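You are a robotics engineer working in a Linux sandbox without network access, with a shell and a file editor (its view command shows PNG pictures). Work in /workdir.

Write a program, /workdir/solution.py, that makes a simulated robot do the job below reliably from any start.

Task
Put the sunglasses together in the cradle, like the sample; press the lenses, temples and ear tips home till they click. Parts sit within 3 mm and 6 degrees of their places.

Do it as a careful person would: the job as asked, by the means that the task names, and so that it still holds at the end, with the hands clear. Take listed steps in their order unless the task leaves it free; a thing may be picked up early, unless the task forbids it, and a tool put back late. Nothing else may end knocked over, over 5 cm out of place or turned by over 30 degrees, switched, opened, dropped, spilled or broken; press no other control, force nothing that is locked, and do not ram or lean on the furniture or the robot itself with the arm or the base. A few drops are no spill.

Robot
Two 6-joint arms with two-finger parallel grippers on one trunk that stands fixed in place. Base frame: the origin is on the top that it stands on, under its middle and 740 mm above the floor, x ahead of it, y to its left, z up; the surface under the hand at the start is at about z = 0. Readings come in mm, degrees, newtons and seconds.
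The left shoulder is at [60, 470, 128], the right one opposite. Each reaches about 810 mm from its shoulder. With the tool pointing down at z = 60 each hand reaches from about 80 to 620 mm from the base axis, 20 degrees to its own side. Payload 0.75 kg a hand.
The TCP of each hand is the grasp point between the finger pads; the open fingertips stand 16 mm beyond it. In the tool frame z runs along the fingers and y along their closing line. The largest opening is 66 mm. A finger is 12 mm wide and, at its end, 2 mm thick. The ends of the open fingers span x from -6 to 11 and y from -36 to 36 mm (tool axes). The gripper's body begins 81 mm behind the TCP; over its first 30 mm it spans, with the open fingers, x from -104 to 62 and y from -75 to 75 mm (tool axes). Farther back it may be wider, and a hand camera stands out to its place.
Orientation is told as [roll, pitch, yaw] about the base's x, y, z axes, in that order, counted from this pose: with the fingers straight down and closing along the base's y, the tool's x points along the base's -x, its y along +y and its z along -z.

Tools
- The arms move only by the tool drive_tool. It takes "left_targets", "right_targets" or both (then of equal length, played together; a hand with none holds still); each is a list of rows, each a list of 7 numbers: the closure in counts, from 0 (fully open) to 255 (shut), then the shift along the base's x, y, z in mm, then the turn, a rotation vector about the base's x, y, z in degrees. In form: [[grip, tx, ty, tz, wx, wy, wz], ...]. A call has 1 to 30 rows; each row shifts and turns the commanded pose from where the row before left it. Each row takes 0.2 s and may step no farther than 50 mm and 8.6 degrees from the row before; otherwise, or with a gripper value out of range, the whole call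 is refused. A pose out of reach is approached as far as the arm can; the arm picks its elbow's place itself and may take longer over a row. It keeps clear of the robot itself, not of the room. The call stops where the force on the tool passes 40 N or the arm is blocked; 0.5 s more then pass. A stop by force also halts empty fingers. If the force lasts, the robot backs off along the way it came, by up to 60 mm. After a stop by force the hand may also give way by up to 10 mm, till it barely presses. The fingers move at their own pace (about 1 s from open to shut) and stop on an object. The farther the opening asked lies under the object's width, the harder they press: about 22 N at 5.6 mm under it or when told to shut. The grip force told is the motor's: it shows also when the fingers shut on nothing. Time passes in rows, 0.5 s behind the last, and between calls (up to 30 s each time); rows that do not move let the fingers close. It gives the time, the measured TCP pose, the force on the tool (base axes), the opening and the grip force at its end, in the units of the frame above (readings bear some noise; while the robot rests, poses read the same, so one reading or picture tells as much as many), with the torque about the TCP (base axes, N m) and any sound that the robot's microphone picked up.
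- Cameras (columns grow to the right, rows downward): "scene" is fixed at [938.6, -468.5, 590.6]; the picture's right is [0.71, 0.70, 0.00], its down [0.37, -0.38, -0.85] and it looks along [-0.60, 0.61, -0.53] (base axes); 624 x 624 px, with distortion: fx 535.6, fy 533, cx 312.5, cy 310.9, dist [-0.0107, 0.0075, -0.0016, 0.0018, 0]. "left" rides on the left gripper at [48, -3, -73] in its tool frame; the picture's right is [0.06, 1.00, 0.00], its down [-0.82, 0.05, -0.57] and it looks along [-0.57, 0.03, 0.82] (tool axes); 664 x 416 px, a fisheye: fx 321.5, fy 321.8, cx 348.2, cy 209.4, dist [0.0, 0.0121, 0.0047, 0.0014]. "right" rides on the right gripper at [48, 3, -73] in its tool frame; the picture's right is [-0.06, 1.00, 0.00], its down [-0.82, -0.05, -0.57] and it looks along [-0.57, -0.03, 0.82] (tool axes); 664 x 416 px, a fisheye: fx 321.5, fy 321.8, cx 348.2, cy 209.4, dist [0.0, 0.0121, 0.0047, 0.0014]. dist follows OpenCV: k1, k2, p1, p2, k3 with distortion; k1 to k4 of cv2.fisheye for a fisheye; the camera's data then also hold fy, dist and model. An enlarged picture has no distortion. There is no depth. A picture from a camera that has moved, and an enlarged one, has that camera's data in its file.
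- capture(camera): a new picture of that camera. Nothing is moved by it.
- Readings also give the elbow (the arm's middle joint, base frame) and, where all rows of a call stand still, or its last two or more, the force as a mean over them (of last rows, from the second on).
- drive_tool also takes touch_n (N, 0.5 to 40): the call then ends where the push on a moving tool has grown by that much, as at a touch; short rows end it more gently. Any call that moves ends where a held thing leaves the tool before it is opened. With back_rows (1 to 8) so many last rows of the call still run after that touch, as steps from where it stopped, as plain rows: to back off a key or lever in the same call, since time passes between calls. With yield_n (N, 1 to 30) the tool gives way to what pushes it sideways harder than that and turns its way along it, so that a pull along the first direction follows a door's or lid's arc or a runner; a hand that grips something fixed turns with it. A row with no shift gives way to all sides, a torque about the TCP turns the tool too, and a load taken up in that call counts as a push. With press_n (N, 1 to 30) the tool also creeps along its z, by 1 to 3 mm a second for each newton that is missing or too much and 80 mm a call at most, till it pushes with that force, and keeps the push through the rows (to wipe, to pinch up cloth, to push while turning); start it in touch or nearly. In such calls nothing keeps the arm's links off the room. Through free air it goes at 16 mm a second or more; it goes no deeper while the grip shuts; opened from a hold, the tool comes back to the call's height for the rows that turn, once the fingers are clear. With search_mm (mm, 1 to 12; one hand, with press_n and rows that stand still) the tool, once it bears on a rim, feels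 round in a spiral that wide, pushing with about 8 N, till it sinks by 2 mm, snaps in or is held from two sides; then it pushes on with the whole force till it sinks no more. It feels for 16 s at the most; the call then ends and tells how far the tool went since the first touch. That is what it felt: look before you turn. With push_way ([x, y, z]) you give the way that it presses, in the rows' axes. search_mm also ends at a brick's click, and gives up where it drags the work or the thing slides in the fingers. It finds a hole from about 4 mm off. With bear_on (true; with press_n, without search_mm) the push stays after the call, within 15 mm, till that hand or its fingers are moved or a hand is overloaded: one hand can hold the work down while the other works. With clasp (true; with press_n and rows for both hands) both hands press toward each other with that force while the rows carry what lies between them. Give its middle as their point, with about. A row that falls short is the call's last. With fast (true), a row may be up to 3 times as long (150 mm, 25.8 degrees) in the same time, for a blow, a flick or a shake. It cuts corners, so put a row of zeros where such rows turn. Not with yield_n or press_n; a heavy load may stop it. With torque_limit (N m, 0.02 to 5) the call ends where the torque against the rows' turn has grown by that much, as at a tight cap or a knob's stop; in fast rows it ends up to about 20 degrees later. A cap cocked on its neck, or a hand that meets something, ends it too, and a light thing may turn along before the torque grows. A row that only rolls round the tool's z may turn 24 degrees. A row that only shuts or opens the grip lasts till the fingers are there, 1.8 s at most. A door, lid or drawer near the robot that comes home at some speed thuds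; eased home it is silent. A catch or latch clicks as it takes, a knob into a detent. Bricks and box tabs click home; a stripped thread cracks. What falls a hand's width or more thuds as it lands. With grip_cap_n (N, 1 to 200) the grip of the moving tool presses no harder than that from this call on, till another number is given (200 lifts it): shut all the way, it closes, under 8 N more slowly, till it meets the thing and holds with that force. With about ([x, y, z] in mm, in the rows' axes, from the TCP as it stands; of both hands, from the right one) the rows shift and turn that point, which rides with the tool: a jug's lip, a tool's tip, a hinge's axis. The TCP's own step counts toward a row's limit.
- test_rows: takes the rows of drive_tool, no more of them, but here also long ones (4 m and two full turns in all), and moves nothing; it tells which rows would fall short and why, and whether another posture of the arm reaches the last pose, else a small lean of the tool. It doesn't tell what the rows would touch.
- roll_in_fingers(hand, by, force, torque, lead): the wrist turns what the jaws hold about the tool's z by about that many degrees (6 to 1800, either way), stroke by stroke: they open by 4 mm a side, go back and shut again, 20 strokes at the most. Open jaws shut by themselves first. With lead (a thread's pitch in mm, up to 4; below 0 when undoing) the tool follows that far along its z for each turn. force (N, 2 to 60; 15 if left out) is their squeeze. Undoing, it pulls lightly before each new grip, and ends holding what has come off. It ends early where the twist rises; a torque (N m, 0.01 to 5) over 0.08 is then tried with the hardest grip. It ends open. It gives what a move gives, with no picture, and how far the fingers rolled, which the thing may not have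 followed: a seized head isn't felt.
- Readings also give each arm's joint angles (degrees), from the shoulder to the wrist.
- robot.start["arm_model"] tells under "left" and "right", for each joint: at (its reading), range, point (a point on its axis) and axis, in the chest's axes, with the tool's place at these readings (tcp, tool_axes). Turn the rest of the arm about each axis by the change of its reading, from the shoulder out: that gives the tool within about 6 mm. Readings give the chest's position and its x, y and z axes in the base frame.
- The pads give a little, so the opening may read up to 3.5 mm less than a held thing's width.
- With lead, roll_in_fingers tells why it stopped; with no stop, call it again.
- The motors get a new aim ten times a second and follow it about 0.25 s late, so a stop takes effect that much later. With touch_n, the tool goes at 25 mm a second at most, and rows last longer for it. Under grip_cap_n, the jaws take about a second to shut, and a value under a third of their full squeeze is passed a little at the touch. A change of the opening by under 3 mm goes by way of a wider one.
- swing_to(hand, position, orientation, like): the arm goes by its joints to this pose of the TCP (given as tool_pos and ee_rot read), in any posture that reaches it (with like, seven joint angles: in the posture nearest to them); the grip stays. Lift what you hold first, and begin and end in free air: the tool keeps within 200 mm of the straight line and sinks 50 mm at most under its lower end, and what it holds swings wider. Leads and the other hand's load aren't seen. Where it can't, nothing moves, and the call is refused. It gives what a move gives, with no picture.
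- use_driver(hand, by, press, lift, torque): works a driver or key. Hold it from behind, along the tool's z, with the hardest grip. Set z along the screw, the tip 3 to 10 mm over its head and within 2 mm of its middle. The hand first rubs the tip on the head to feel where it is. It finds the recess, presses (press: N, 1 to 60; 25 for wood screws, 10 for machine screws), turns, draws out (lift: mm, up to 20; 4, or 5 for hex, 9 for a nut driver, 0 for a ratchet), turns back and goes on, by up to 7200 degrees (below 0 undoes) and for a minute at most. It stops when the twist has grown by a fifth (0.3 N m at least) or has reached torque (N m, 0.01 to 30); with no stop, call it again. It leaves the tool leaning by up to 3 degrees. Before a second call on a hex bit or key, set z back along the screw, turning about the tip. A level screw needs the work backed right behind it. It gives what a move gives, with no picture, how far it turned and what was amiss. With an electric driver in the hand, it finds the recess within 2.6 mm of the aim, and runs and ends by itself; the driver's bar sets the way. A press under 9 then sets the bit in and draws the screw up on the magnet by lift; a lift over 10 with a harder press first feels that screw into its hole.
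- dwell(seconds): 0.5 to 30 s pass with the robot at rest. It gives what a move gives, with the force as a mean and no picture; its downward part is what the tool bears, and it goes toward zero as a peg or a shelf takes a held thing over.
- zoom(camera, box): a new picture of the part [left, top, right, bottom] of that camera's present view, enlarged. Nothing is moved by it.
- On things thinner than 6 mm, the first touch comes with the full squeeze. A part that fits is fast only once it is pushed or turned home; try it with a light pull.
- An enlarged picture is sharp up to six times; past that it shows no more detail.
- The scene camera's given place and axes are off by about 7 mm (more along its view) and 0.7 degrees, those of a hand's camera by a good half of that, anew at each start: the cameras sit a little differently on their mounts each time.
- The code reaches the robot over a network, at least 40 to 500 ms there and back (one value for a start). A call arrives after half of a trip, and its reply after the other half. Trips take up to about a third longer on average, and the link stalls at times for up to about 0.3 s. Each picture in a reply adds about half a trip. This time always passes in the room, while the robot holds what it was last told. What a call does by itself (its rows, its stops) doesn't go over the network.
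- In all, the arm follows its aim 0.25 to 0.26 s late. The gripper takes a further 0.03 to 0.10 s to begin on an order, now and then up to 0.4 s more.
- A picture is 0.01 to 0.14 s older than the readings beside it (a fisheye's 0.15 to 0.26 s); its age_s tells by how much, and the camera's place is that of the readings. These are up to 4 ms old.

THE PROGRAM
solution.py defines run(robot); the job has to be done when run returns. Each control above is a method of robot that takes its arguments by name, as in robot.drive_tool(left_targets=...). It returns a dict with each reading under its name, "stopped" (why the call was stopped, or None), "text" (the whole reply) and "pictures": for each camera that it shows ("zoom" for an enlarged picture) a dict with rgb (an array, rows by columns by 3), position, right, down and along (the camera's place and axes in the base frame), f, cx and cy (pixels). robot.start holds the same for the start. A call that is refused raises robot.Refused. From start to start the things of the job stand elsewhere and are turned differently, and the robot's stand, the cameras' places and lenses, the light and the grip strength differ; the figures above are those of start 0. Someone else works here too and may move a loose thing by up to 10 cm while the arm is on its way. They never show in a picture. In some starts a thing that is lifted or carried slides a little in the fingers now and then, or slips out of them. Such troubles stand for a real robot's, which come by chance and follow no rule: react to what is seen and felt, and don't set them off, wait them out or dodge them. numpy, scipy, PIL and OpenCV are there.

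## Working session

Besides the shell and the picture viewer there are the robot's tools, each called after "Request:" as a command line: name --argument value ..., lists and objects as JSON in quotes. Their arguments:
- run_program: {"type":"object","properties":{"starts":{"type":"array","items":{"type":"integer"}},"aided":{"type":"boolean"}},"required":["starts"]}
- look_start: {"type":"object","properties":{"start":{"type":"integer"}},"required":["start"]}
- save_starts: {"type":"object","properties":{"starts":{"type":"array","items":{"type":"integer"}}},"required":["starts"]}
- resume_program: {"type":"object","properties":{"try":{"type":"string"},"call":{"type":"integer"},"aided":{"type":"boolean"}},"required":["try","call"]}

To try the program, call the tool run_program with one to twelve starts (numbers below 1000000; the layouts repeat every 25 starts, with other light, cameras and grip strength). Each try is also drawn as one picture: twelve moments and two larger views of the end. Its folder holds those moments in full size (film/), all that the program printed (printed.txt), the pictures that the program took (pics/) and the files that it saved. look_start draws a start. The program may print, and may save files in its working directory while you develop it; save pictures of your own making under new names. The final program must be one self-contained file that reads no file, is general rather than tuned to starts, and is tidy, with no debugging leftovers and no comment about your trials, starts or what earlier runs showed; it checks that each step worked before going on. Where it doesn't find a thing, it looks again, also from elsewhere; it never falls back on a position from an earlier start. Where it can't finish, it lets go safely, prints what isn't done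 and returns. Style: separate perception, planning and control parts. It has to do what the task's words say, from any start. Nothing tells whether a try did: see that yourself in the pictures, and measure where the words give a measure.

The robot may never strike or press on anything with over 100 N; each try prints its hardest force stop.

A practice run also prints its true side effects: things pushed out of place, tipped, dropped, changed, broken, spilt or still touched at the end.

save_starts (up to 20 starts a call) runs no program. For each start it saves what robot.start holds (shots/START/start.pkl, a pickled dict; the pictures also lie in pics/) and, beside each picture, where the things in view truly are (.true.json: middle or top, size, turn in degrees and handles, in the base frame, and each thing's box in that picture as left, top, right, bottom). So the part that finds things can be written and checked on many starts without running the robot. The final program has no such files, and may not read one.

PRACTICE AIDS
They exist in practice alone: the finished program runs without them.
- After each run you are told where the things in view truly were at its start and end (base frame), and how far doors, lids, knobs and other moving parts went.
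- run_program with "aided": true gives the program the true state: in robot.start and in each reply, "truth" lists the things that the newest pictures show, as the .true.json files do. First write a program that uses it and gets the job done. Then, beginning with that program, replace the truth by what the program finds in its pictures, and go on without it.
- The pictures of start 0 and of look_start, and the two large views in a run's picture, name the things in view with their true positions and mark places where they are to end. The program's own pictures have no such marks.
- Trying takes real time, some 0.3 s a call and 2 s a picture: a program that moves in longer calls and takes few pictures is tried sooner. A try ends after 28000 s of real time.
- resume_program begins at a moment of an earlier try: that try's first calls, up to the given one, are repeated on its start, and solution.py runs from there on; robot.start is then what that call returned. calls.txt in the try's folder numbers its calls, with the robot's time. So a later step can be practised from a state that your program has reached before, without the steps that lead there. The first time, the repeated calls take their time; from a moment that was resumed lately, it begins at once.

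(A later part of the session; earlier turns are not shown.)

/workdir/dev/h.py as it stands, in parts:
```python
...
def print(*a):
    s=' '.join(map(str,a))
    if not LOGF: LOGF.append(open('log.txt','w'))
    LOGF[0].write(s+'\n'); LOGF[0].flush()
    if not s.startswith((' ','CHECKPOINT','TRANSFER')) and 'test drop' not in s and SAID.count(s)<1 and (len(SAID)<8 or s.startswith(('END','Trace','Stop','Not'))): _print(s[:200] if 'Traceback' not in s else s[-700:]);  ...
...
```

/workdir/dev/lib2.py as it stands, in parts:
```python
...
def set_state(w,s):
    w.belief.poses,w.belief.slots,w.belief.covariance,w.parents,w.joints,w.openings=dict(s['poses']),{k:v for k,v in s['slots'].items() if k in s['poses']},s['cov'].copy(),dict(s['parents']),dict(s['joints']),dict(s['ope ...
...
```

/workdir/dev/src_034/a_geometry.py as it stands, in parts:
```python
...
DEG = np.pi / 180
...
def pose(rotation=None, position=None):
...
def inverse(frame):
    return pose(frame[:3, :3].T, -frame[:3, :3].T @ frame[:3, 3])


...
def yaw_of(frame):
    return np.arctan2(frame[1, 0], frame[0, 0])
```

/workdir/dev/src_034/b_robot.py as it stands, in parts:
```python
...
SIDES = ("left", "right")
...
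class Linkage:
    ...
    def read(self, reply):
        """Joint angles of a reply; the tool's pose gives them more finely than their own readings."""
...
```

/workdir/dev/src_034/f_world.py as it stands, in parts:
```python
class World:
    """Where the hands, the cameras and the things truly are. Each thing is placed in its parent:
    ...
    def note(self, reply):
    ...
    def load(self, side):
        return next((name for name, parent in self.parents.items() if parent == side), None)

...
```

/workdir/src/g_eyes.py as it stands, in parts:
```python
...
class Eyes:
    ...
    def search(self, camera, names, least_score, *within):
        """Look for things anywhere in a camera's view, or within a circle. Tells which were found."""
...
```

```bash
cd /workdir; cut -c1-150 runs/035_start171/log.txt | head -70; cat dev/p7.py
```

```text
  [4] s confirm sample True score 0.80 0.67 0.67 0.23 3 [174. 116.  30.] 111 0
  [11] l sees left 0.99 n277 [-2.65  1.88  1.3 ] [-0.1 -0.1  0.6] tr 2.49
  [14] l sees left 0.99 n213 [ 0.18 -0.06 -0.42] [ 0.1 -0.1  0. ] tr 0.17
  [18] r sees right 1.00 n273 [-5.86 -0.08  7.16] [-0.4 -0.  -0.5] tr 2.86
  [21] r sees right 0.90 n216 [ 0.13  0.04 -0.39] [-0.1 -0.1 -0. ] tr 0.15
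  [27] l confirm lens tray True score 0.71 0.71 0.39 0.32 0.08 0.00 10 [124. 150.   0.] 55 0
  [29] l confirm temple tray True score 0.96 1.00 1.00 0.99 0.87 4 [395. 223.  -0.] 75 0
  [37] l confirm cradle True score 0.82 1.00 1 [449. -66.  14.] 17 0
  [42] l confirm frame True score 0.86 0.97 0.97 0.97 0.96 0.96 11 [ 231. -311.    9.] -137 2
  [45] l sees cradle 0.98 n252 [-2.27 -0.77 -0.18] [-0.2  0.5  0.3] tr 2.58
  [50] l confirm sample True score 0.84 0.64 1 [173. 107.  30.] 110 0
  [54] r sees cradle 1.00 n200 [ 6.6   5.79 -2.18] [ 2.1  2.  -2.6] tr 10.92
  [57] s sees frame 0.98 n318 [ -4.34 -13.5    0.83] [-0.1 -0.1  0.3] tr 12.04
  [59] s sees cradle 0.98 n303 [ 1.03 -3.13 -1.2 ] [ 0.  -0.   0.2] tr 2.95
CHECKPOINT  59 t 71.4
  [62] r sees frame 0.98 n378 [-2.53 -3.37  3.48] [ 0.3 -0.5  0.1] tr 4.98
TRANSFER frame right 16.7 0 1.73 cradle move
  [66] r sees frame 1.00 n306 [-0.61 -0.22  0.79] [-0.   0.  -0.1] tr 0.87
  [70] r sees frame 0.98 n361 [ 0.   -0.07 -0.04] [-0.  0. -0.] tr 0.06
     settle [ 0.61  0.6  -8.62]
     settle [-0.13 -0.25 -1.04]
     settle [-0.12 -0.08 -6.04]
     settle [ 0.64  0.47 -0.18]
   crept [-1.1 -0.2 -0.7]
   width 16.4
  [76] r sees frame 0.95 n308 [ 0.31 -0.45 -0.02] [ 0.3 -0.3  0.1] tr 0.73
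  [79] r load frame True  | 0.90 | 0.91 2 [-0.32  0.07  0.34] [-0.3 -2.   0. ] 16.4 sd 0.5
  [81] r sees cradle 0.97 n148 [-0.78  0.39 -0.46] [0.1 0.2 0.1] tr 0.88
  [84] r sees cradle 1.00 n88 [-0.12 -0.33  0.25] [ 0.1 -0.2  0.1] tr 0.39
     settle [ 2.26  0.81 -2.95]
     settle [ 0.94 -0.8  -1.85]
     settle [-0.53 -1.01 -1.78]
     settle [-0.24 -0.51 -0.72]
   lower (0, 0) [-0.24 -1.18  1.97]
  [92] r sees frame 1.00 n338 [-0.79 -1.05  0.19] [ 0.  -0.1  0.1] tr 1.45
CHECKPOINT  92 t 110.9
CHECKPOINT  92 t 110.9
  [96] l sees left lens 0.00! n0 [0. 0. 0.] [0. 0. 0.] 
  [98] l sees left lens 0.00! n0 [0. 0. 0.] [0. 0. 0.] 
  [100] s sees left lens 0.00! n0 [0. 0. 0.] [0. 0. 0.] 
  [105] l confirm lens tray False score 0.68 0.00 0.00 0.00 0.00 4 [123.  90.   0.] 108 0
  [110] l confirm lens tray False score 0.70 0.00 0.00 0.00 0.00 0.00 8 [126.  84.   0.] 108 0
  [115] l confirm lens tray False score 0.58 0.00 0.00 0.00 0.00 0.00 6 [231. 111.   0.] -78 0
  [117] l confirm lens tray False score 0.55 0.08 0.05 0.03 0.01 0.00 8 [285. 267.   0.] 78 0
  [122] l confirm lens tray False score 0.71 0.33 0.25 0.25 0.23 0.22 26 [-45. -27.   0.] 84 0
  [124] l confirm lens tray False score 0.62 0.00 0.00 0.00 0.00 0.00 6 [117.  69.   0.] 138 0
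  [129] l confirm lens tray False score 0.67 0.15 0.13 0.11 0.10 0.05 6 [-36.  42.   0.] 18 0
  [136] r confirm lens tray False score 0.77 0.00 0.00 0.00 0.00 0.00 24 [123.  72.   0.] 144 0
  [138] r confirm lens tray False score 0.73 0.00 0.00 2 [222. 141.   0.] -66 0
  [143] r confirm lens tray False score 0.73 0.00 0.00 0.00 0.00 0.00 24 [105. 114.   0.] 78 0
  [145] r confirm lens tray False score 0.58 0.00 0.00 0.00 0.00 0.00 8 [219.  36.   0.] -102 0
  [150] r confirm lens tray False score 0.79 0.03 0.00 0.00 0.00 0.00 24 [123.  72.   0.] 144 0
  [152] r confirm lens tray False score 0.74 0.00 0.00 2 [222. 141.   0.] -66 0
  [157] r confirm lens tray False score 0.79 0.52 0.22 0.00 0.00 0.00 32 [123.  69.   0.] 150 0
  [162] r confirm lens tray False score 0.75 0.00 0.00 0.00 0.00 0.00 16 [108. 114.   0.] 78 0
  [164] r confirm lens tray False score 0.69 0.00 0.00 0.00 0.00 4 [222. 141.   0.] -66 0
  [172] l confirm left lens True score 0.81 0.93 0.89 0.89 0.87 0.83 37 [187.  77.  33.] 111 1
  [179] l confirm left lens True score 0.89 0.93 0.93 0.92 0.92 0.91 37 [187.  77.  32.] 111 0
CHECKPOINT  179 t 227.2
  [186] l confirm left lens True score 0.73 0.90 0.87 0.85 0.59 0.58 36 [186.  77.  34.] 111 2
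  [193] l confirm left lens True score 0.88 0.94 0.91 0.90 0.90 0.90 37 [187.  77.  32.] 111 0
Stopped: no arm can take the left lens to its seat.
Not mounted: left lens, left temple, left ear tip, right lens, right temple, right ear tip
END mounted 1 clicks 0 pops 0 calls 194 real 451 cpu 42
exec(open('/workdir/dev/lib2.py').read())
d=pickle.load(open(f'/workdir/runs/{sys.argv[1]}/ck_{sys.argv[2]}.pkl','rb')); w=World(d['start']); set_state(w,d['world']); n=sys.argv[3]
print(w.pose(n).round(2)[:3])
t0=time.time(); o=Planner(w,n).next_transfer(); print('plan',o and (o.side,o.grip.width,round(np.arcsin(-o.grip.tool[2,0])/DEG),round(o.cost,1),o.goal.parent,o.goal.pose[:3,3].round()),f'{time.time()-t0:.1f}s')
P=Planner(w,n); a,b=P.strains(P.origin),P.strains(P.part.seat); t=a+P.hold_costs; R=[]
for i in np.argsort(t):
    s,g=P.holds[i]; T=w.pose(n)@g.tool
    if np.isfinite(t[i]):
        q=w.solve(s,shifted(T,1.5*Z)); gp=np.round(P.rooms[s].gaps(q,g.width+5),1)
        R.append((-min(gp[0]+4,gp[1]-5,5)-10*g.clean,f"{s} w {g.width:.1f} lean {np.arcsin(-g.tool[2,0])/DEG:.0f} h {carry(g.tool,FINGERTIP)[2]:.0f} clean {g.clean} cost {g.cost:.1f} o {a[i]:.1f} g {b[i]:.1f} tight {P.tightness(P.origin,s,g):.1f} {(q/DEG).round()} {gp}"))
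print(len(R)); print('\n'.join(r[1] for r in sorted(R)[:int(sys.argv[4])]))
```

```bash
cd /workdir; ls runs/035_start171/pics | head -20; cat dev/mont.py; cat src/d_search.py; sed -n 163,227p src/c_things.py; cat src/f_world.py
```

```text
000_left.json
000_left.png
000_right.json
000_right.png
000_scene.json
000_scene.png
002_scene.json
002_scene.png
004_zoom.json
004_zoom.png
013_zoom.json
013_zoom.png
016_zoom.json
016_zoom.png
021_zoom.json
021_zoom.png
024_zoom.json
024_zoom.png
029_left.json
029_left.png
#!/usr/bin/env python3
import sys,cv2,numpy as np
# mont.py out cols size files...
out=sys.argv[1]; cols=int(sys.argv[2]); sz=int(sys.argv[3]); ims=[]
for f in sys.argv[4:]:
    i=cv2.imread(f)
    if i is None: continue
    s=sz/i.shape[1]; i=cv2.resize(i,None,fx=s,fy=s,interpolation=cv2.INTER_AREA if s<1 else cv2.INTER_CUBIC)
    cv2.putText(i,f.split('/')[-1][:-4],(3,14),0,0.5,(0,255,255),1)
    ims.append(i)
rows=[]
for r in range(0,len(ims),cols):
    sub=ims[r:r+cols]; h=max(i.shape[0] for i in sub)
    row=np.zeros((h,sz*cols,3),np.uint8)
    for k,i in enumerate(sub): row[:i.shape[0],k*sz:k*sz+min(sz,i.shape[1])]=i[:,:sz]
    rows.append(row)
cv2.imwrite(out,np.vstack(rows))
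class TableView:
    """A wide picture laid out as seen from above, in which to look for things by their marks."""

    CORNER, CELL, ROWS, COLUMNS, BORDER = np.array([-330, -600]), 3.0, 320, 400, 36

    def __init__(self, picture, eye, hidden, known, alike):
        """The masks tell what is hidden, where known things are, and where these may be mistaken for what is sought."""
        self.picture, self.eye, self.layers = picture, eye, {}
        rgb = cv2.GaussianBlur(picture.rgb, (0, 0), 0.7)
        level, redness = np.log(rgb[..., 1] + 12), strength_of(np.array(RED), rgb)
        ground = cv2.morphologyEx(level, cv2.MORPH_CLOSE, np.ones((int(60 * picture.focal[0] / eye[2, 3]) | 1,) * 2))
        dim = np.clip((ground - level - 0.4) / 0.4, 0, 1)
        reddish = np.clip((redness - np.median(redness) - 0.1) / 0.2, 0, 1) * (ground - level > 0.15)
        clear = (1 - np.maximum(dim, reddish)) * (level > np.percentile(level, 70) - 1)
        black = cv2.erode(dim * (abs(redness - np.median(redness)) < 0.15), np.ones((3, 3)))
        maps = np.dstack([reddish * (1 - alike), np.where(known, 0.8 * black * (1 - alike), dim * (1 - reddish)), np.maximum(clear, known)])
        self.maps = cv2.dilate(maps * (1 - hidden[..., None]), np.ones((3, 3)))

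    def points(self, level):
        return np.dstack(np.broadcast_arrays(*np.indices((self.ROWS, self.COLUMNS)), level)) * self.CELL + np.r_[self.CORNER, 0]

    def layer(self, level):
        """The maps for points at one height, made tolerant by a few mm."""
        if level not in self.layers:
            pixels = self.picture.project(carry(inverse(self.eye), self.points(level))).astype(np.float32)
            maps = cv2.remap(self.maps, pixels, None, cv2.INTER_LINEAR)
            for share in (0.9, 0.7):
                maps = np.maximum(maps, share * cv2.dilate(maps, cv2.getStructuringElement(cv2.MORPH_CROSS, (3, 3))))
            self.layers[level] = [np.pad(maps[..., kind], self.BORDER) for kind in (REDDISH, DARK, CLEAR)]
        return self.layers[level]

    def zone(self, within, beyond):
        """The cells that can be looked at closely, within some circles and beyond others."""
        points = self.points(0)
        zone = unit(carry(inverse(self.eye), points))[..., 2] > 0.62
        for number, (middle, radius) in enumerate(within + beyond):
            zone &= (np.linalg.norm(points[..., :2] - middle[:2], axis=2) < radius) == (number < len(within))
        return zone

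    def candidates(self, marks, zone, count=16):
        """Scores and poses in a zone at which these marks match, the best first."""
        yaws, peaks = np.arange(0, 360, 6) * DEG, []
        for yaw in yaws:
            score = zone
            for kind, points in marks:
                cells = np.round(points @ turn(Z * yaw).T / self.CELL + (self.BORDER, self.BORDER, 0)).astype(int)
                score = score * sum(self.layer(z)[kind][x:x + self.ROWS, y:y + self.COLUMNS] for x, y, z in cells) / len(cells)
            for _ in range(3):
                spot = np.unravel_index(score.argmax(), score.shape)
                peaks.append((score[spot] ** (2 / len(marks)), flat_pose(*(self.CORNER + np.array(spot) * self.CELL), 0, yaw)))
                cv2.circle(score, (int(spot[1]), int(spot[0])), 12, 0, -1)
        best = []
        for score, place in sorted(peaks, key=lambda peak: -peak[0]):
            if len(best) < count and all(norm(difference(place, other) / spread(25, 17)) > 1 for _, other in best):
                best.append((score, place))
        return best



def assembled(name):
    """A part's pose in the finished glasses."""
    return assembled(PARTS[name].seat.parent) @ PARTS[name].seat.pose if name in PARTS else pose()


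def sample_solids():
    solids = [solid for name, part in PARTS.items() for solid in moved(assembled(name), part.shape.solids)]
    stand = box((-90, 90), (-45, 45), (-SAMPLE_HEIGHT, -0.3))
    return [(corners, PLAIN if colour == GREEN else colour) for corners, colour in solids] + [(stand, PLAIN)]


PARTS = {"frame": frame_part()} | {f"{side} {part.kind}": part for side, way in zip(SIDES, (-1, 1))
                                   for part in sided_parts(side, way)}
SHAPES = {name: part.shape for name, part in PARTS.items()} | {
    "cradle": Shape(cradle_solids()),
    "sample": Shape(sample_solids()),
    "lens tray": Shape(tray_solids() + paired([(box((30, 38), (13, 73), (3.5, 16)), PLAIN),
                                               (stack((disc(44, -44, 12), 3.5), (disc(44, -44, 12), 15.5)), PLAIN)])),
    "temple tray": Shape(tray_solids() + [(box((-70, 70), (30, 60), (3.5, 18)), PLAIN)]
                         + paired([(stack((disc(40, -40.6, 8), 3.5), (disc(40, -40.6, 8), 11.7)), PLAIN),
                                   (stack((disc(40, -40.6, 1.8), 11.7), (disc(40, -40.6, 1.8), 28)), PLAIN),
                                   patch(oblong(40, 44.6, 2.46, 4.48), 18.3, HOLLOW)]))}
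# The gap between a lens and its rim shows no clear edge, so it is taken as a piece of the frame.
LENS_GAP = [(stack(*((rounded(RIM_CORNERS, 10.9), height) for height in (0.2, 5))), RED)]
LENS_GAPS = {"left lens": Shape(mirrored(LENS_GAP)), "right lens": Shape(LENS_GAP)}
REDDISH, DARK, CLEAR = range(3)


def list_marks():
    """For each thing, groups of points that look reddish, dark or clear from afar."""
    def rims(radius):
        points = stack((rounded(RIM_CORNERS, radius, 2), 5))
        return np.vstack([points, points * (-1, 1, 1)])

    def around(points, radius):
        return (points[:, None] + stack((disc(0, 0, radius, 4), 0))).reshape(-1, 3)

    pegs = SHAPES["cradle"].centres[SHAPES["cradle"].colours == BLACK]
    stem, hook = np.outer(np.linspace(12, 80, 5), Z), np.vstack([5 * Z, SHAPES["left ear tip"].centres])
    stems, hooks = (np.vstack([carry(assembled(f"{side} {kind}"), points) for side in SIDES])
                    for kind, points in (("temple", stem[1:]), ("ear tip", hook)))
    marks = {"cradle": [(DARK, pegs), (CLEAR, around(pegs, 8))], "frame": [(REDDISH, rims(11)), (CLEAR, rims(0))],
             "sample": [(REDDISH, rims(12)), (DARK, rims(2)), (REDDISH, stems), (DARK, hooks)]}
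    for side, way in zip(SIDES, (-1, 1)):
        inner, outer = ((rims(radius)[:8] - LENS_MIDDLE * (1, 1, 0)) * (way, 1, 1) for radius in (7, 15))
        marks[side + " lens"] = [(DARK, np.vstack([inner, inner * (0.3, 0.3, 1)])), (CLEAR, outer)]
        marks[side + " temple"] = [(REDDISH, stem), (CLEAR, around(stem[::2], 14))]
        marks[side + " ear tip"] = [(DARK, hook), (CLEAR, around(hook[::2], 12))]
    return marks


def resting_poses(name):
    """The ways in which a thing may lie by itself at the origin."""
    if name in PARTS and PARTS[name].tall:
        height = SHAPES[name].points[:, 0].max() if PARTS[name].kind == "ear tip" else 3.8
        return [pose(turn(Y * way * np.pi / 2), (-35 * way, 0, height)) for way in (1, -1)]
    if name.endswith("lens"):
        return [pose(), LENS_TURNED_OVER]
    return [pose(None, Z * {"cradle": CRADLE_HEIGHT, "sample": SAMPLE_HEIGHT}.get(name, 0))]


MARKS = list_marks()


class World:
    """Where the hands, the cameras and the things truly are. Each thing is placed in its parent:
    another thing, a hand, or the table (None)."""

    JOINT_DOUBTS = [spread((6, 4, 1), (0.3, 0.3, 1)), spread(0.1, (0.1, 0.3, 0)), spread(0.1, (0.1, 0.6, 0.1)),
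                    spread(0.1, (3, 0.1, 0.1)), spread(0.1, (0, 2, 0.1)), spread(0.1, (2.5, 0, 0.1))]

    def __init__(self, start):
        self.linkages = {side: Linkage(start, side) for side in SIDES}
        self.belief, self.parents, self.joints, self.openings, self.forces = Belief(), {}, {}, {}, {}
        self.clicks = self.pops = 0
        self.note(start)
        for side in SIDES:
            for joint, deviations in enumerate(self.JOINT_DOUBTS):
                self.belief.assume((side, joint), pose(), deviations)
            mount = inverse(self.linkages[side].tool(self.joints[side])) @ Picture(start["pictures"][side]).told_pose
            self.belief.assume((side, "camera"), mount, spread(4.5, 0.4))
        self.belief.assume(("scene", "camera"), Picture(start["pictures"]["scene"]).told_pose, spread((7, 7, 20), 0.7))

    def note(self, reply):
        for sounds in re.findall(r"^heard:.*", reply.get("text", ""), re.MULTILINE):
            self.clicks += sounds.count("snap") + sounds.count("click")
            self.pops += sounds.count("pop")
        for side in SIDES:
            self.joints[side] = self.linkages[side].read(reply)
            self.forces[side] = reply[side + "_ft_force"]
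            self.openings[side] = round(reply[side + "_gripper_width"], 1)

    @property
    def latched(self):
        """How many parts have clicked home and not popped out again."""
        return self.clicks - self.pops

    def tool(self, side, q=None):
        """The true pose of a tool at these joint readings."""
        linkage = self.linkages[side]
        frame = pose(None, linkage.shoulder)
        for joint, step in enumerate(linkage.steps(self.joints[side] if q is None else q)):
            frame = frame @ self.belief.poses[side, joint] @ step
        return frame

    def solve(self, side, tool, near=None):
        """The joint readings at which a tool truly has this pose; None if it is too far."""
        linkage = self.linkages[side]
        offsets = np.array([turn_vector(self.belief.poses[side, joint]) @ axis for joint, axis in enumerate(linkage.AXES)])
        q = linkage.solve(tool, near)
        for _ in range(3):
            if q is None:
                return None
            q = linkage.solve(tool @ inverse(self.tool(side, q - offsets)) @ linkage.tool(q), q)
        return None if q is None else q - offsets

    def estimate(self, name):
        """The pose of a thing or a hand in the base frame."""
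        if name in self.parents:
            return self.estimate(self.parents[name]) @ self.belief[name]
        result = Estimate(pose(), np.zeros((6, len(self.belief.covariance))))
        if name is not None:
            result = result @ pose(None, self.linkages[name].shoulder)
            for joint, step in enumerate(self.linkages[name].steps(self.joints[name])):
                result = result @ self.belief[name, joint] @ step
        return result

    def pose(self, name):
        if name in self.parents:
            return self.pose(self.parents[name]) @ self.belief.poses[name]
        return pose() if name is None else self.tool(name)

    def middle(self, name):
        return carry(self.pose(name), SHAPES[name].centres.mean(0))

    def locate(self, place):
        return self.pose(place.parent) @ place.pose

    def camera(self, name):
        return self.estimate(name if name in SIDES else None) @ self.belief[name, "camera"]

    def put(self, name, parent, frame, deviations):
        self.parents[name] = parent
        self.belief.assume(name, frame, deviations)

    def lay(self, name, frame):
        """Put a thing somewhere on the table. A part may lie on something; a tray comes with its parts."""
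        for member, part in PARTS.items():
            if member not in self.parents and part.store and part.store.parent == name:
                self.put(member, name, part.store.pose, spread((0.5, 0.5, 0.1), (0.3, 0.3, 1)))
        self.put(name, None, frame, spread(0, (0, 0, 30 * name.endswith("ear tip"))))
        doubt = spread((60, 60, 6), (7, 7, 20)) if name in PARTS else spread((60, 60, 0.1), (0.05, 0.05, 20))
        self.belief.loosen(name, doubt, pose(frame[:3, :3].T, SHAPES[name].centres.mean(0)))

    def ground(self, points, without):
        """The height under each point of the table, or of a low thing on it."""
        heights = np.array([[SHAPES[name].height_at(point) + self.pose(name)[2, 3] for point in carry(inverse(self.pose(name)), points)]
                            for name in self.parents if name not in self.family(without) and self.pose(name)[2, 2] > 0.9]).reshape(-1, len(points))
        return heights.max(0, initial=0, where=heights < 40)

    def raised(self, name, frame, eye):
        """A pose on the table, moved toward an eye till the thing lies on top of what is there."""
        points = carry(frame, MARKS[name][0][1])
        ray, height = (eye - points.mean(0)) / eye[2], 0.0
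        for _ in range(2):
            heights = self.ground(points + height * ray, name)
            height = (heights.max() + heights.mean()) / 2
        return shifted(frame, max(height - 4, 0) * ray)

    def family(self, name):
        """A thing and all that is on it."""
        return [name] + [member for child, parent in self.parents.items() if parent == name for member in self.family(child)]

    def root(self, name):
        """The thing at the bottom of what a thing is on."""
        return self.root(self.parents[name]) if self.parents[name] in self.parents else name

    def snapshot(self):
        return self.belief.copy(), dict(self.parents)

    def restore(self, snapshot):
        self.belief, self.parents = snapshot[0].copy(), dict(snapshot[1])

    def attach(self, name, parent):
        """From now on a thing moves with this parent."""
        self.belief.derive(name, self.estimate(parent).inverse() @ self.estimate(name))
        self.parents[name] = parent

    def load(self, side):
        return next((name for name, parent in self.parents.items() if parent == side), None)

    def bodies(self):
        """All that may stand in a camera's view, as shapes with their poses."""
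        result = {name: (SHAPES[name], self.pose(name)) for name in self.parents}
        result |= {(name, "gap"): (gap, self.pose("frame")) for name, gap in LENS_GAPS.items() if self.parents.get(name) == "frame"}
        for side in SIDES:
            tool, frames = self.tool(side), self.linkages[side].frames(self.joints[side])
            result[side] = fingers(self.openings[side]), tool
            result[side, "hand"] = HAND_BODY, tool
            result[side, "forearm"] = FOREARM_BODY, frames[3]
        return result
```

```bash
cd /workdir; python3 dev/mont.py /tmp/m.png 2 600 runs/035_start171/pics/029_left.png runs/035_start171/ov_0027.jpg; grep -h "confirm \(lens tray\|temple tray\|cradle\|frame\|sample\) " runs/03[45]*/log.txt runs/02[478]*/log.txt | grep -v sample | awk '{ $1=""; print }' | python3 -c "
import sys,re,collections
D=collections.defaultdict(list)
for l in sys.stdin:
    m=re.search(r'confirm (.*?) (True|False) score ([\d.]+) ([\d.]+) ([\d.]+)',l)
    if m and m[2]=='True': D[m[1]].append((float(m[3]),float(m[4]),float(m[5])))
for k,v in D.items(): print(k,len(v),sorted(v)[:8],sorted(v,key=lambda x:x[1])[:6])
"
```

```text
temple tray 40 [(0.67, 0.99, 1.0), (0.7, 1.0, 0.99), (0.72, 1.0, 1.0), (0.72, 1.0, 1.0), (0.73, 0.96, 1.0), (0.74, 0.56, 1.0), (0.74, 0.99, 0.97), (0.74, 1.0, 1.0)] [(0.74, 0.56, 1.0), (0.73, 0.96, 1.0), (0.92, 0.97, 1.0), (0.94, 0.98, 1.0), (0.84, 0.98, 1.0), (0.67, 0.99, 1.0)]
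cradle 35 [(0.71, 0.99, 0.18), (0.72, 0.76, 0.94), (0.72, 0.98, 0.19), (0.72, 1.0, 1.0), (0.73, 1.0, 0.18), (0.74, 0.98, 0.11), (0.75, 1.0, 1.0), (0.78, 1.0, 0.17)] [(0.92, 0.58, 0.97), (0.72, 0.76, 0.94), (0.98, 0.98, 0.11), (0.72, 0.98, 0.19), (0.74, 0.98, 0.11), (0.99, 0.99, 1.0)]
lens tray 41 [(0.7, 0.91, 0.82), (0.71, 0.71, 0.39), (0.73, 0.91, 0.86), (0.76, 0.94, 0.92), (0.82, 0.95, 0.96), (0.82, 0.97, 0.94), (0.84, 0.98, 0.95), (0.84, 0.99, 0.99)] [(0.99, 0.35, 0.37), (0.93, 0.37, 0.41), (0.71, 0.71, 0.39), (0.95, 0.77, 0.92), (0.98, 0.85, 0.84), (1.0, 0.85, 0.85)]
frame 46 [(0.71, 0.75, 0.41), (0.72, 0.78, 0.77), (0.72, 0.96, 0.95), (0.75, 0.94, 0.19), (0.75, 0.98, 0.98), (0.77, 0.92, 0.9), (0.8, 0.19, 0.71), (0.81, 0.16, 0.95)] [(0.81, 0.16, 0.95), (0.8, 0.19, 0.71), (0.93, 0.2, 0.86), (0.92, 0.23, 0.88), (0.71, 0.75, 0.41), (0.72, 0.78, 0.77)]
```

View /tmp/m.png

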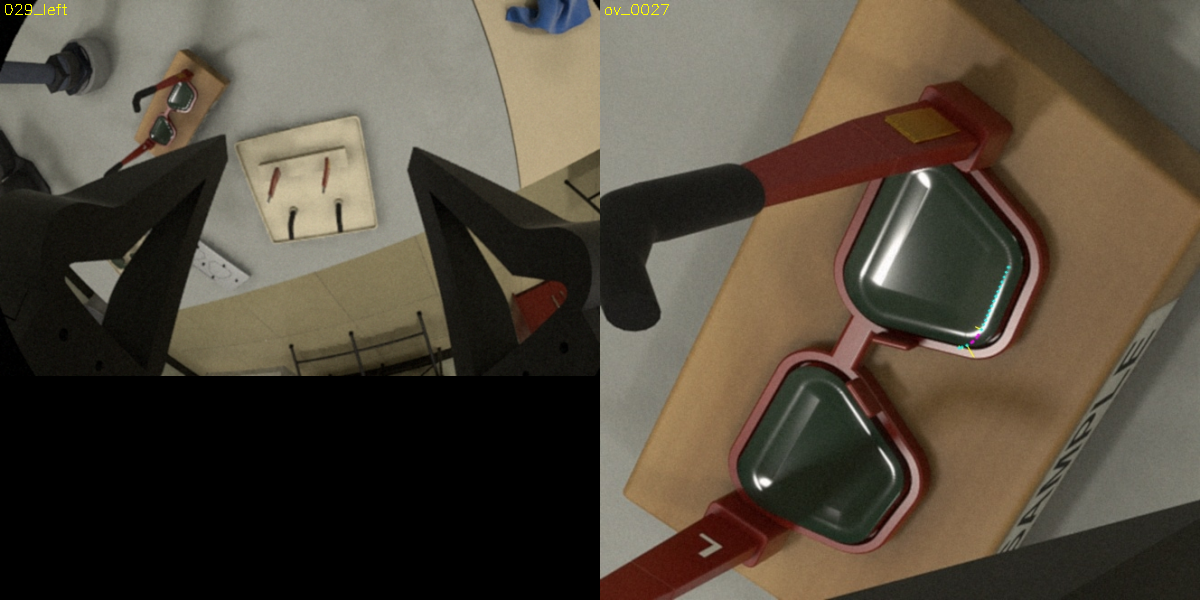

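```bash
cd /workdir; cat dev/t10.py; cat dev/lib2.py; grep -A22 "TRANSFER right temple" runs/035_start172/log.txt | cut -c1-150;  grep "sees right temple" runs/035_start172/log.txt | cut -c1-150 | tail -4; grep -A18 "TRANSFER right ear" runs/035_start172/log.txt | cut -c1-150 | head -1;  grep "TRANSFER right temple\|TRANSFER right ear\|right temple" runs/035_start169/log.txt | cut -c1-150
```

```text
exec(open('/workdir/dev/lib2.py').read())
ims=[]
for a in sys.argv[1:]:
    run,n,name=a.split(':'); n=int(n); L=load_run(run); w=World(L['start'])
    S=[s for s in L['studies'] if s.get('search') and s['n']<n][-1]; set_state(w,S['state']); cam=S['camera']
    f,p=L['P'][S['n']]; pic=pic_of(L,n)
    class R:
        start=L['start']
        def dwell(seconds): return None
        def capture(camera): return dict(pictures={camera:dict(p,rgb=cv2.imread(f)[:,:,::-1])})
    w.note=lambda r:None
    e=Eyes(R,w); e.enlarge=lambda *a:pic; t0=time.time(); sup=[]; f0=e.fit; c0=e._confirm
    eye=w.camera(cam).pose; ray=eye[:3,:3]@np.r_[(pic.size/2-pic.centre)/pic.focal,1]; spot=eye[:3,3]-ray*(eye[2,3]-10)/ray[2]
    def fit(c,p,m): f=f0(c,p,m); F=w.pose(m); sup.append((round(float(f.support),2),round(float(f.contrast),2),round(float(f.hints),2),round(np.arctan2(F[2,1],F[2,0])/DEG))); return f
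    def conf(c,n_,G): print('   guess',round(G[0][0],2),carry(G[0][1],SHAPES[n_].centres.mean(0)).round(),len(G)); return c0(c,n_,G)
    e.fit=fit; e._confirm=conf; ok=e.search(cam,[name],0.5,(spot,60)); print(a,ok,sorted(sup,key=lambda s:-sum(s[:3]))[:4],w.pose(name)[:3,3].round(),w.pose(name)[:3,2].round(2),w.middle(name).round(),f'{time.time()-t0:.1f}s')
    pl=e._placed(cam,name); ims.append(draw(bgr(pic),pic,Outline(pic,pl),pl[0][1]))
    if ok and os.environ.get('PLAN'):
        t0=time.time(); o=Planner(w,name).next_transfer(); print('   plan',o and (o.side,o.grip.width,round(np.arcsin(-o.grip.tool[2,0])/DEG),round(o.cost,1),o.goal.parent,o.goal.pose[:3,3].round()),f'{time.time()-t0:.1f}s')
sheet(ims,4,380)
import sys,pickle,json,glob,time,os
for f in sorted(glob.glob('/workdir/src/*.py')): exec(compile(open(f).read(),f,'exec'))
exec(open('/workdir/dev/aid.py').read())
np.set_printoptions(suppress=True,precision=2,linewidth=200)
def sheet(ims,cols,sz,f='/tmp/m.jpg'):
    ims=[cv2.resize(i,(sz,int(sz*ims[0].shape[0]/ims[0].shape[1])),interpolation=cv2.INTER_AREA) for i in ims]
    while len(ims)%cols: ims.append(ims[0]*0)
    cv2.imwrite(f,np.vstack([np.hstack(ims[i:i+cols]) for i in range(0,len(ims),cols)]))
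def moves(run,h,T0=None):
    L=pickle.load(open(f'/workdir/runs/{run}/log.pkl','rb')); K=Linkage(L['start'],h); T=T0; out=[]
    for n,k,a,r in L['log']:
        if k=='swing_to' and a['hand']==h: T=pose(Rotation.from_euler('xyz',a['orientation'],degrees=True).as_matrix()@TOOL_DOWN,a['position'])
        if k=='drive_tool' and h+'_targets' in a and T is not None:
            for row in a[h+'_targets']: T=pose(turn(np.array(row[4:])*DEG)@T[:3,:3],T[:3,3]+row[1:4])
        if h+'_tool_pos' in r and T is not None:
            q=K.read(r); out.append((n,k,a,K.solve(T,q),q,r,T))
    return K,out
def set_state(w,s):
    w.belief.poses,w.belief.slots,w.belief.covariance,w.parents,w.joints,w.openings=dict(s['poses']),{k:v for k,v in s['slots'].items() if k in s['poses']},s['cov'].copy(),dict(s['parents']),dict(s['joints']),dict(s['openings'])
def fmt(d): return f'{d[:3].round(2)} {(d[3:]/DEG).round(2)}'
def load_run(run):
    d=sorted(glob.glob(f'/workdir/runs/{run}*'))[0]; L=pickle.load(open(d+'/log.pkl','rb')); L['dir']=d
    files={}
    for f in sorted(glob.glob(d+'/pics/*.json')):
        j=json.load(open(f)); files.setdefault((tuple(j['position']),j['f'],j['cx'],j.get('age_s')),f[:-5]+'.png')
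    L['P']={n:(files.get((tuple(p['position']),p['f'],p['cx'],p.get('age_s'))),p) for n,c,p in L['pics']}
    return L
def pic_of(L,n):
    f,p=L['P'][n]; return Picture(dict(p,rgb=cv2.imread(f)[:,:,::-1]))
TRANSFER right temple left 5.5 15 2.11 frame move
  [220] l sees right temple 0.94 n184 [-1.48 -0.25  0.43] [-0.2  0.5  0.1] tr 1.42
  [224] l sees right temple 0.97 n255 [ 0.36 -1.23  0.6 ] [-0.2  0.2  0.7] tr 0.70
     settle [-1.72 -0.62 -7.08]
     settle [-0.1   0.38 -0.24]
     settle [-1.31 -0.03 -5.07]
     settle [ 0.05  0.72 -0.32]
   crept [-0.5 -0.2 -0.7]
   width 5.4
  [230] l sees right temple 0.80 n307 [-0.64  0.09 -0.22] [-0.2 -0.7  4.3] tr 1.50
  [235] l load right temple True 0.44 | 0.86 0.89 | 0.86 0.87 5 [ 0.21 -0.02 -0.2 ] [-0. -0. -0.] 5.4 sd 0.8
  [237] l sees frame 0.91 n165 [ 0.07 -0.4  -0.49] [0.2 0.1 0. ] tr 0.59
  [240] l sees frame 0.94 n126 [ 0.18 -0.04  0.09] [0.1 0.1 0. ] tr 0.19
     settle [ 0.83 -1.18 -4.3 ]
     settle [ 0.36  0.14 -0.32]
   lower (0, 0) [-0.22 -0.53  2.68]
  [243] EXTRA ['heard: snap'] None
   press 2 [ 0.25 -0.83  0.1 ]
  [247] l sees right temple 0.93 n186 [-0.79 -0.91  0.21] [-0.8  0.4 -1.2] tr 0.69
CHECKPOINT  247 t 284.6
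TRANSFER left temple left 5.5 15 2.06 frame move
  [250] l sees left temple 0.95 n176 [-0.69  0.08 -0.01] [-0.1  0.2 -0.5] tr 0.73
  [254] l sees left temple 1.00 n259 [ 0.19 -0.46  0.1 ] [-0.1  0.1  0.6] tr 0.38
  [230] l sees right temple 0.80 n307 [-0.64  0.09 -0.22] [-0.2 -0.7  4.3] tr 1.50
  [247] l sees right temple 0.93 n186 [-0.79 -0.91  0.21] [-0.8  0.4 -1.2] tr 0.69
  [342] l sees right temple 0.94 n79 [ 0.49 -0.52  0.07] [-0.2 -0.2 -0.7] tr 0.43
  [345] l sees right temple 0.83 n87 [-0.27 -0.25 -0.12] [ 0.   0.  -0.4] tr 0.37
TRANSFER right ear tip left 10 9 1.9 right temple move
TRANSFER right temple left 5.5 10 1.85 frame move
  [220] l sees right temple 0.95 n166 [ 0.05 -0.02  0.05] [-0.1  0.  -0.3] tr 0.27
  [224] l sees right temple 0.96 n236 [-0.06  0.37 -0.36] [-0.4 -0.   0.1] tr 0.25
  [230] l sees right temple 0.80 n219 [-1.42 -0.2   0.07] [-0.4 -0.8  1.2] tr 2.69
  [235] l load right temple True 0.88 | 0.88 0.89 | 0.88 0.89 5 [0.22 0.36 0.15] [-0.8 -0.2 -2.5] 5.5 sd 0.6
  [248] l sees right temple 0.98 n165 [ 0.24 -1.32  0.23] [-0.8 -0.1 -1.4] tr 0.29
TRANSFER right ear tip left 10 18 1.97 right temple move
  [311] l sees right temple 0.98 n97 [ 0.03 -0.23  0.28] [-0.3  0.  -0.3] tr 0.44
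  [314] l sees right temple 0.94 n95 [ 0.06 -0.04 -0.01] [-0.   0.1 -0. ] tr 0.16
```

```bash
cd /workdir; ls runs/035_start172 | grep -v "^ov_\|^ck_"; head -c 600 runs/035_start172/printed.txt; cat src/e_belief.py src/k_arm.py; cat dev/aid.py
```

```text
calls.txt
film
film.png
log.pkl
log.txt
pics
printed.txt
solution.py
END mounted 7 clicks 6 pops 0 calls 357 real 719 cpu 26
# ======================================================================================
# Perception: a Kalman filter over the things' poses and the errors of the robot's readings.
# ======================================================================================

class Estimate:
    """A pose, and how each of the unknowns moves it along its own axes."""

    def __init__(self, frame, slopes):
        self.pose, self.slopes = frame, slopes

    def __matmul__(self, other):
        if isinstance(other, Estimate):
            return Estimate(self.pose @ other.pose, adjoint(inverse(other.pose)) @ self.slopes + other.slopes)
        return Estimate(self.pose @ other, adjoint(inverse(other)) @ self.slopes)

    def inverse(self):
        return Estimate(inverse(self.pose), -adjoint(self.pose) @ self.slopes)


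class Belief:
    """Named poses with one covariance for them all."""

    def __init__(self):
        self.poses, self.slots, self.covariance = {}, {}, np.zeros((0, 0))

    def __getitem__(self, name):
        return Estimate(self.poses[name], np.eye(6, len(self.covariance), self.slots[name].start))

    def assume(self, name, frame, deviations):
        """Set a pose afresh, forgetting what was known of it."""
        if name not in self.slots:
            self.slots[name] = slice(len(self.covariance), len(self.covariance) + 6)
            self.covariance = np.pad(self.covariance, (0, 6))
        self.poses[name] = frame
        self.covariance[self.slots[name]] = self.covariance[:, self.slots[name]] = 0
        self.loosen(name, deviations)

    def derive(self, name, estimate):
        """Set a pose to one that follows from the others."""
        self.poses[name] = estimate.pose
        self.covariance[self.slots[name]] = estimate.slopes @ self.covariance
        self.covariance[:, self.slots[name]] = self.covariance @ estimate.slopes.T

    def loosen(self, name, deviations, about=np.eye(4)):
        """Add doubt to a pose, along the axes of a frame given in it."""
        root = adjoint(about) * deviations
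        self.covariance[self.slots[name], self.slots[name]] += root @ root.T

    def doubt(self, estimate):
        return estimate.slopes @ self.covariance @ estimate.slopes.T

    def learn(self, estimate, twist, information):
        """Take in a fit that began at this estimate and moved it by a twist."""
        cross, doubt = self.covariance @ estimate.slopes.T, self.doubt(estimate)
        change = cross @ np.linalg.solve(doubt, twist)
        self.covariance -= cross @ information @ np.linalg.solve(np.eye(6) + doubt @ information, cross.T)
        self.covariance = (self.covariance + self.covariance.T) / 2
        self.poses = {name: nudged(frame, change[self.slots[name]]) for name, frame in self.poses.items()}

    def copy(self):
        other = Belief()
        other.poses, other.slots, other.covariance = dict(self.poses), dict(self.slots), self.covariance.copy()
        return other


# ======================================================================================
# Control: one arm.
# ======================================================================================

class Trouble(Exception):
    """A step has not worked."""


class Arm:
    """The joints are soft: each rests off its aim by a sag, and by a band of friction against its motion."""

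    BANDS = np.array([0.29, 0.62, 0.5, 0.06, 0.08, 0.26]) * DEG
    STIFFNESS = np.array([43, 265, 227, 20, 37, 10.4]) * 1000
    UNBORNE_WEIGHT, TOUCH_FORCE = 9.5, 9.0

    def __init__(self, robot, world, side):
        self.robot, self.world, self.side, self.linkage = robot, world, side, world.linkages[side]
        self.closure, self.bias, self.anchored = 0, np.zeros(6), False
        self.aim = self.aim_for(self.joints)

    @property
    def joints(self):
        return self.world.joints[self.side]

    @property
    def tool(self):
        return self.world.tool(self.side)

    @property
    def pull(self):
        """How far each joint's aim draws it against its friction."""
        return self.aim - self.aim_for(self.joints)

    @property
    def touching(self):
        """Whether the hand bears on something; only the upward force shows clearly through the friction."""
        return self.world.forces[self.side][2] > self.TOUCH_FORCE

    def aim_for(self, q):
        """The aim that makes up for the sag at a posture."""
        return q + self.bias + self.UNBORNE_WEIGHT * self.linkage.jacobian(q, -HAND_LENGTH * Z)[2] / self.STIFFNESS

    def bounded(self, change, most):
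        """A change of the joints, scaled down so that it moves the hand by some mm at the most."""
        motion = self.linkage.jacobian(self.joints) @ change
        return change * min(most / (norm(motion * np.repeat((1, HAND_LENGTH), 3)) + 1e-9), 1)

    def adjust_bias(self, change):
        """The bias is kept within bounds, so that an arm that has met something does not push ever harder."""
        if not self.touching:
            self.bias = self.bounded(self.bias + self.bounded(change, 6), 14)

    def anchor(self):
        """Make the robot's commanded pose, which no reading tells, the known aim."""
        tool = self.linkage.tool(self.aim)
        angles = Rotation.from_matrix(tool[:3, :3] @ TOOL_DOWN).as_euler("xyz", degrees=True)
        with contextlib.suppress(self.robot.Refused):
            self.world.note(self.robot.swing_to(hand=self.side, position=tool[:3, 3].tolist(), orientation=angles.tolist()))
            self.anchored = True

    def drive(self, aims):
        """Run a row for each of these joint aims."""
        for first in range(0, len(aims), 30):
            tools = [self.linkage.tool(q) for q in [self.aim, *aims[first:first + 30]]]
            steps = [difference(after, before) / spread(1, 1) for before, after in itertools.pairwise(tools)]
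            try:
                reply = self.robot.drive_tool(**{self.side + "_targets": [[self.closure, *step.tolist()] for step in steps]})
            except self.robot.Refused as refusal:
                raise Trouble(f"the {self.side} arm refused: {refusal}") from refusal
            self.world.note(reply)
            self.aim = aims[first + len(steps) - 1]
            if reply["stopped"] or "out of reach" in reply["text"]:
                self.aim, self.anchored = self.aim_for(self.joints), False
                raise Trouble(f"the {self.side} arm stopped: {reply['stopped'] or 'out of reach'}")

    def follow(self, postures):
        """Pass through postures, a row for each, leading every joint by its friction."""
        leads = [self.pull.clip(-self.BANDS, self.BANDS)]
        for step in np.diff([self.joints, *postures], axis=0):
            leads.append((leads[-1] + 4 * step).clip(-self.BANDS, self.BANDS))
        self.drive([self.aim_for(q) + lead for q, lead in zip(postures, leads[1:])])
        self.adjust_bias(postures[-1] - self.joints)

    def travel(self, goal):
        """Go to a posture by a free route."""
        if not self.anchored:
            self.anchor()
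        if sweep(goal, self.joints) < 25:
            return
        way = Room(self.world, self.side).route(self.joints, goal)
        if way is None:
            raise Trouble(f"the {self.side} arm has no free way")
        fine = np.vstack([np.linspace(first, last, int(sweep(first, last) / 8) + 2) for first, last in itertools.pairwise(way)])
        steps = np.array([difference(*pair) for pair in itertools.pairwise(map(self.linkage.tool, fine))]) / spread(38, 7)
        times = np.r_[0, np.cumsum(np.linalg.norm(steps.reshape(-1, 2, 3), axis=2).max(1))]
        marks = np.r_[np.arange(0.5, times[-1] - 0.3), max(times[-1] - 0.3, 0), times[-1]]
        self.bias = np.zeros(6)
        self.follow(np.array([np.interp(marks, times, joint) for joint in fine.T]).T)

    def park(self):
        heading = turn(Z * 10 * DEG * -np.sign(self.linkage.shoulder[1]))
        q = self.linkage.solve(pose(heading @ turn(Y * 10 * DEG) @ TOOL_DOWN, self.linkage.shoulder + heading @ (270, 0, 160)))
        self.travel(q)

    def posture(self, tool, near=None):
        q = self.world.solve(self.side, tool, near)
        if q is None:
            raise Trouble(f"a place is out of the {self.side} arm's reach")
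        return q

    def glide(self, goal, stride=10.0):
        """Take the tool straight to a pose, to within a few mm."""
        start, way = self.tool, difference(goal, self.tool)
        count = int(max(norm(way[:3]) / stride, norm(way[3:]) / (5 * DEG))) + 1
        tools = [pose(turn(step[3:]) @ start[:3, :3], start[:3, 3] + step[:3]) for step in np.linspace(0, way, count + 1)[1:]]
        self.follow(np.array([self.posture(tool, self.joints) for tool in tools]))

    def nudge(self, way, point, may_touch=False):
        """Move a point of the tool by a few mm. The command only shifts, which keeps the wrist steady."""
        before, pull, chance = self.joints, self.pull, np.random.default_rng(0)
        to_joints = np.linalg.inv(self.linkage.jacobian(self.aim))[:, :3]
        to_point = self.linkage.jacobian(before, point)[:3]
        best, noise = np.zeros(3), 0.7 * np.vstack([np.eye(3), -np.eye(3)])[:, None]
        for size in (5, 1.5, 0.5):
            steps = best + chance.normal(0, size, (600, 3))
            pulls = pull + (steps + noise) @ to_joints.T
            misses = (pulls - pulls.clip(-0.9 * self.BANDS, 0.9 * self.BANDS)) @ to_point.T - way
            best = steps[((misses ** 2).mean(0) + 0.004 * steps ** 2).sum(1).argmin()]
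        aim = self.linkage.solve(shifted(self.linkage.tool(self.aim), best), self.aim)
        if aim is None:
            raise Trouble(f"the {self.side} arm is stretched out")
        self.drive([aim])
        if not may_touch:
            pull, moved_by = self.pull, self.joints - before
            expected = np.where(abs(moved_by) > 0.1 * DEG, np.sign(moved_by) * self.BANDS, pull.clip(-self.BANDS, self.BANDS))
            self.adjust_bias(pull - (0.4 * pull + 0.6 * expected).clip(-self.BANDS, self.BANDS))

    def settle(self, spot, point, tolerance):
        """Bring a point of the tool to a spot in free air, unless something pops out on the way."""
        pops = self.world.pops
        for leeway in np.linspace(1, 1.6, 15):
            miss = spot - carry(self.tool, point)
            print('     settle', miss.round(2))  # DEV
            if touching := self.touching:
                self.relax()
            if norm(miss / tolerance) < (3 if touching else leeway) or self.world.pops > pops:
                return
            if touching and miss[2] < 0:
                break
            self.nudge(miss, point)
        raise Trouble(f"the {self.side} hand does not get to its place")

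    def push(self, spot, point, force, twist=0.0):
        """Push a point of the tool down toward a spot, so that it bears on it with a force, and turn the tool about it."""
        q = self.posture(flat_pose(*spot, twist) @ shifted(self.tool, -carry(self.tool, point)), self.joints)
        give = -force * self.linkage.jacobian(q, point)[2] / self.STIFFNESS
        aim = self.aim_for(q) + give + self.BANDS * np.tanh(3 * give / self.BANDS)
        self.drive(np.linspace(self.aim, aim, 3 + int(abs(twist) / (2 * DEG)))[1:])

    def relax(self):
        self.drive(np.linspace(self.aim, self.aim_for(self.joints), 3)[1:])

    def open_to(self, opening, relaxing=False):
        before, self.closure = self.closure, int(np.clip(round(255 * (1 - opening / FULL_OPENING)), 0, 255))
        if relaxing:
            self.relax()
        elif self.closure != before:
            self.drive([self.aim])


def truth_poses(truth):
    out={}; T={t['name']:t for t in truth if 'size' in t}
    F=lambda t,z:flat_pose(*t['centre'][:2],z,t['yaw']*DEG)
    if 'frame cradle' in T: out['cradle']=F(T['frame cradle'],14)
    if 'mounted sample' in T: out['sample']=F(T['mounted sample'],30)
    if 'sunglasses frame' in T: t=T['sunglasses frame']; out['frame']=F(t,t['centre'][2]-6.5)@pose(None,[0,-1.2,0])
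    if 'left tinted lens' in T: out['lens tray']=F(T['left tinted lens'],0)@pose(None,[-44,44.3,0])
    if 'left temple' in T: out['temple tray']=F(T['left temple'],0)@pose(None,[39.3,-44.6,0])
    return out
def put_truth(world,truth):
    for n,F in truth_poses(truth).items():
        if n in world.parents: continue
        world.put(n,None,F,spread(2,(8,8,2)) if n=='frame' else spread((2,2,.1),(.05,.05,1)))
        for k,p in PARTS.items():
            if p.store and p.store.parent==n: world.put(k,n,p.store.pose,spread((.4,.4,.1),(.2,.2,.5)))
def draw(im,pic,o,M,reach=4,mag=3):
    if len(o.points)==0: return im
    U,n,_=o.seen(pic,M); d,ok=find_edges(pic,U,n,o.colours,np.full(len(U),float(reach)))
    for u,t,k in zip(U.clip(-1e4,1e4),(U+n*d[:,None]*mag).clip(-1e4,1e4),ok):
        if k: cv2.line(im,tuple((u*8).astype(int)),tuple((t*8).astype(int)),(0,255,255),1,cv2.LINE_AA,3)
        cv2.circle(im,tuple((u*8).astype(int)),8,(255,255,0) if k else (255,0,255),-1,cv2.LINE_AA,3)
    return im
def bgr(pic): return np.ascontiguousarray(pic.rgb[:,:,::-1].astype(np.uint8))
```

```bash
cd /workdir; cat > dev/tw.py <<'E'
exec(open('/workdir/dev/lib2.py').read())
T={162:(1,2),163:(-1,1),164:(0,1),165:(1,1),166:(1,3),167:(0,3),168:(2,3),169:(1,-3),170:(1,0),172:(1,-5),173:(3,0)}
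def tw(P):  # twist of part relative to the pads
    y=inverse(P)[:3,1]; return ((np.arctan2(y[1],y[0])/DEG+45)%90-45)*-1
for s,tr in T.items():
    L=pickle.load(open(f'/workdir/runs/035_start{s}/log.pkl','rb')); w=World(L['start'])
    for name,t in zip(('left temple','right temple'),tr):
        S=[x for x in L['studies'] if x['state']['parents'].get(name) in SIDES]
        side=S[-1]['state']['parents'][name]; first=tw(S[0]['state']['poses'][name]); set_state(w,S[-1]['state']); P=w.belief.poses[name]
        rel=[r for n,k,a,r in L['log'] if n>S[-1]['n'] and k=='drive_tool' and a[side+'_targets'][0][0]<255][0]
        prs=[r for n,k,a,r in L['log'] if k=='drive_tool' and r['t']<rel['t']][-1]
        out=[]
        for r in (prs,rel):
            w.note(r); out.append(yaw_of(inverse(w.pose('cradle'))@w.pose(name))/DEG)
        set_state(w,L['studies'][-1]['state']); end=yaw_of(inverse(w.pose('cradle'))@w.pose(name))/DEG
        print(s,name[0],f'w {S[-1]["state"]["openings"][side]:4.1f} true {t:+d} | in hand first {first:+.1f} last {tw(P):+.1f} | believed at press {out[0]:+.1f} rel {out[1]:+.1f} | by pads {out[0]-tw(P):+.1f} | end {end:+.1f}')
E
python3 dev/tw.py
```

```text
162 l w  5.6 true +1 | in hand first +0.3 last -0.3 | believed at press +0.5 rel +0.4 | by pads +0.8 | end +0.2
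162 r w  5.6 true +2 | in hand first +0.9 last +0.4 | believed at press +1.6 rel +1.5 | by pads +1.2 | end +1.2
163 l w  5.4 true -1 | in hand first +0.4 last +1.7 | believed at press +0.6 rel +0.8 | by pads -1.1 | end +0.8
163 r w  5.4 true +1 | in hand first -0.1 last +0.3 | believed at press +0.4 rel +0.3 | by pads +0.1 | end +1.5
164 l w  5.5 true +0 | in hand first -0.5 last +1.3 | believed at press +0.3 rel +0.3 | by pads -1.0 | end -0.4
164 r w  5.5 true +1 | in hand first +0.0 last -0.9 | believed at press -0.1 rel -0.1 | by pads +0.8 | end +0.9
165 l w  5.6 true +1 | in hand first -0.2 last +0.5 | believed at press +0.5 rel +0.5 | by pads +0.0 | end +0.4
165 r w  5.6 true +1 | in hand first +0.2 last -0.3 | believed at press +0.6 rel +0.6 | by pads +0.9 | end +1.2
166 l w  5.4 true +1 | in hand first -0.1 last +0.1 | believed at press +1.3 rel +1.4 | by pads +1.2 | end +1.4
166 r w  5.4 true +3 | in hand first -0.6 last -0.8 | believed at press +0.9 rel +0.9 | by pads +1.8 | end +2.1
167 l w  5.4 true +0 | in hand first -0.6 last -0.1 | believed at press +0.0 rel +0.1 | by pads +0.1 | end +0.6
167 r w 11.8 true +3 | in hand first +0.0 last -2.1 | believed at press +0.9 rel +0.9 | by pads +3.0 | end +1.3
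168 l w  5.4 true +2 | in hand first -0.2 last +0.1 | believed at press +2.1 rel +2.2 | by pads +2.1 | end +1.9
168 r w  5.4 true +3 | in hand first -0.1 last -0.7 | believed at press +1.9 rel +1.9 | by pads +2.6 | end +2.5
169 l w  5.5 true +1 | in hand first +0.2 last -0.4 | believed at press -0.1 rel -0.1 | by pads +0.4 | end +0.8
169 r w  5.5 true -3 | in hand first -0.0 last +3.7 | believed at press +1.3 rel +1.3 | by pads -2.4 | end -0.9
170 l w  5.2 true +1 | in hand first -0.0 last -1.1 | believed at press -0.1 rel -0.1 | by pads +1.0 | end +1.0
170 r w  4.5 true +0 | in hand first +0.3 last +0.8 | believed at press +0.6 rel +0.6 | by pads -0.2 | end +0.5
172 l w  5.4 true +1 | in hand first +0.8 last +0.3 | believed at press +0.6 rel +0.6 | by pads +0.3 | end -0.2
172 r w  5.4 true -5 | in hand first +0.3 last +4.5 | believed at press +0.1 rel +0.0 | by pads -4.4 | end -1.9
173 l w  5.4 true +3 | in hand first +0.3 last -3.0 | believed at press +0.5 rel +0.5 | by pads +3.5 | end +1.3
173 r w 11.2 true +0 | in hand first +0.0 last +0.3 | believed at press +0.2 rel +0.2 | by pads -0.1 | end +0.1
```

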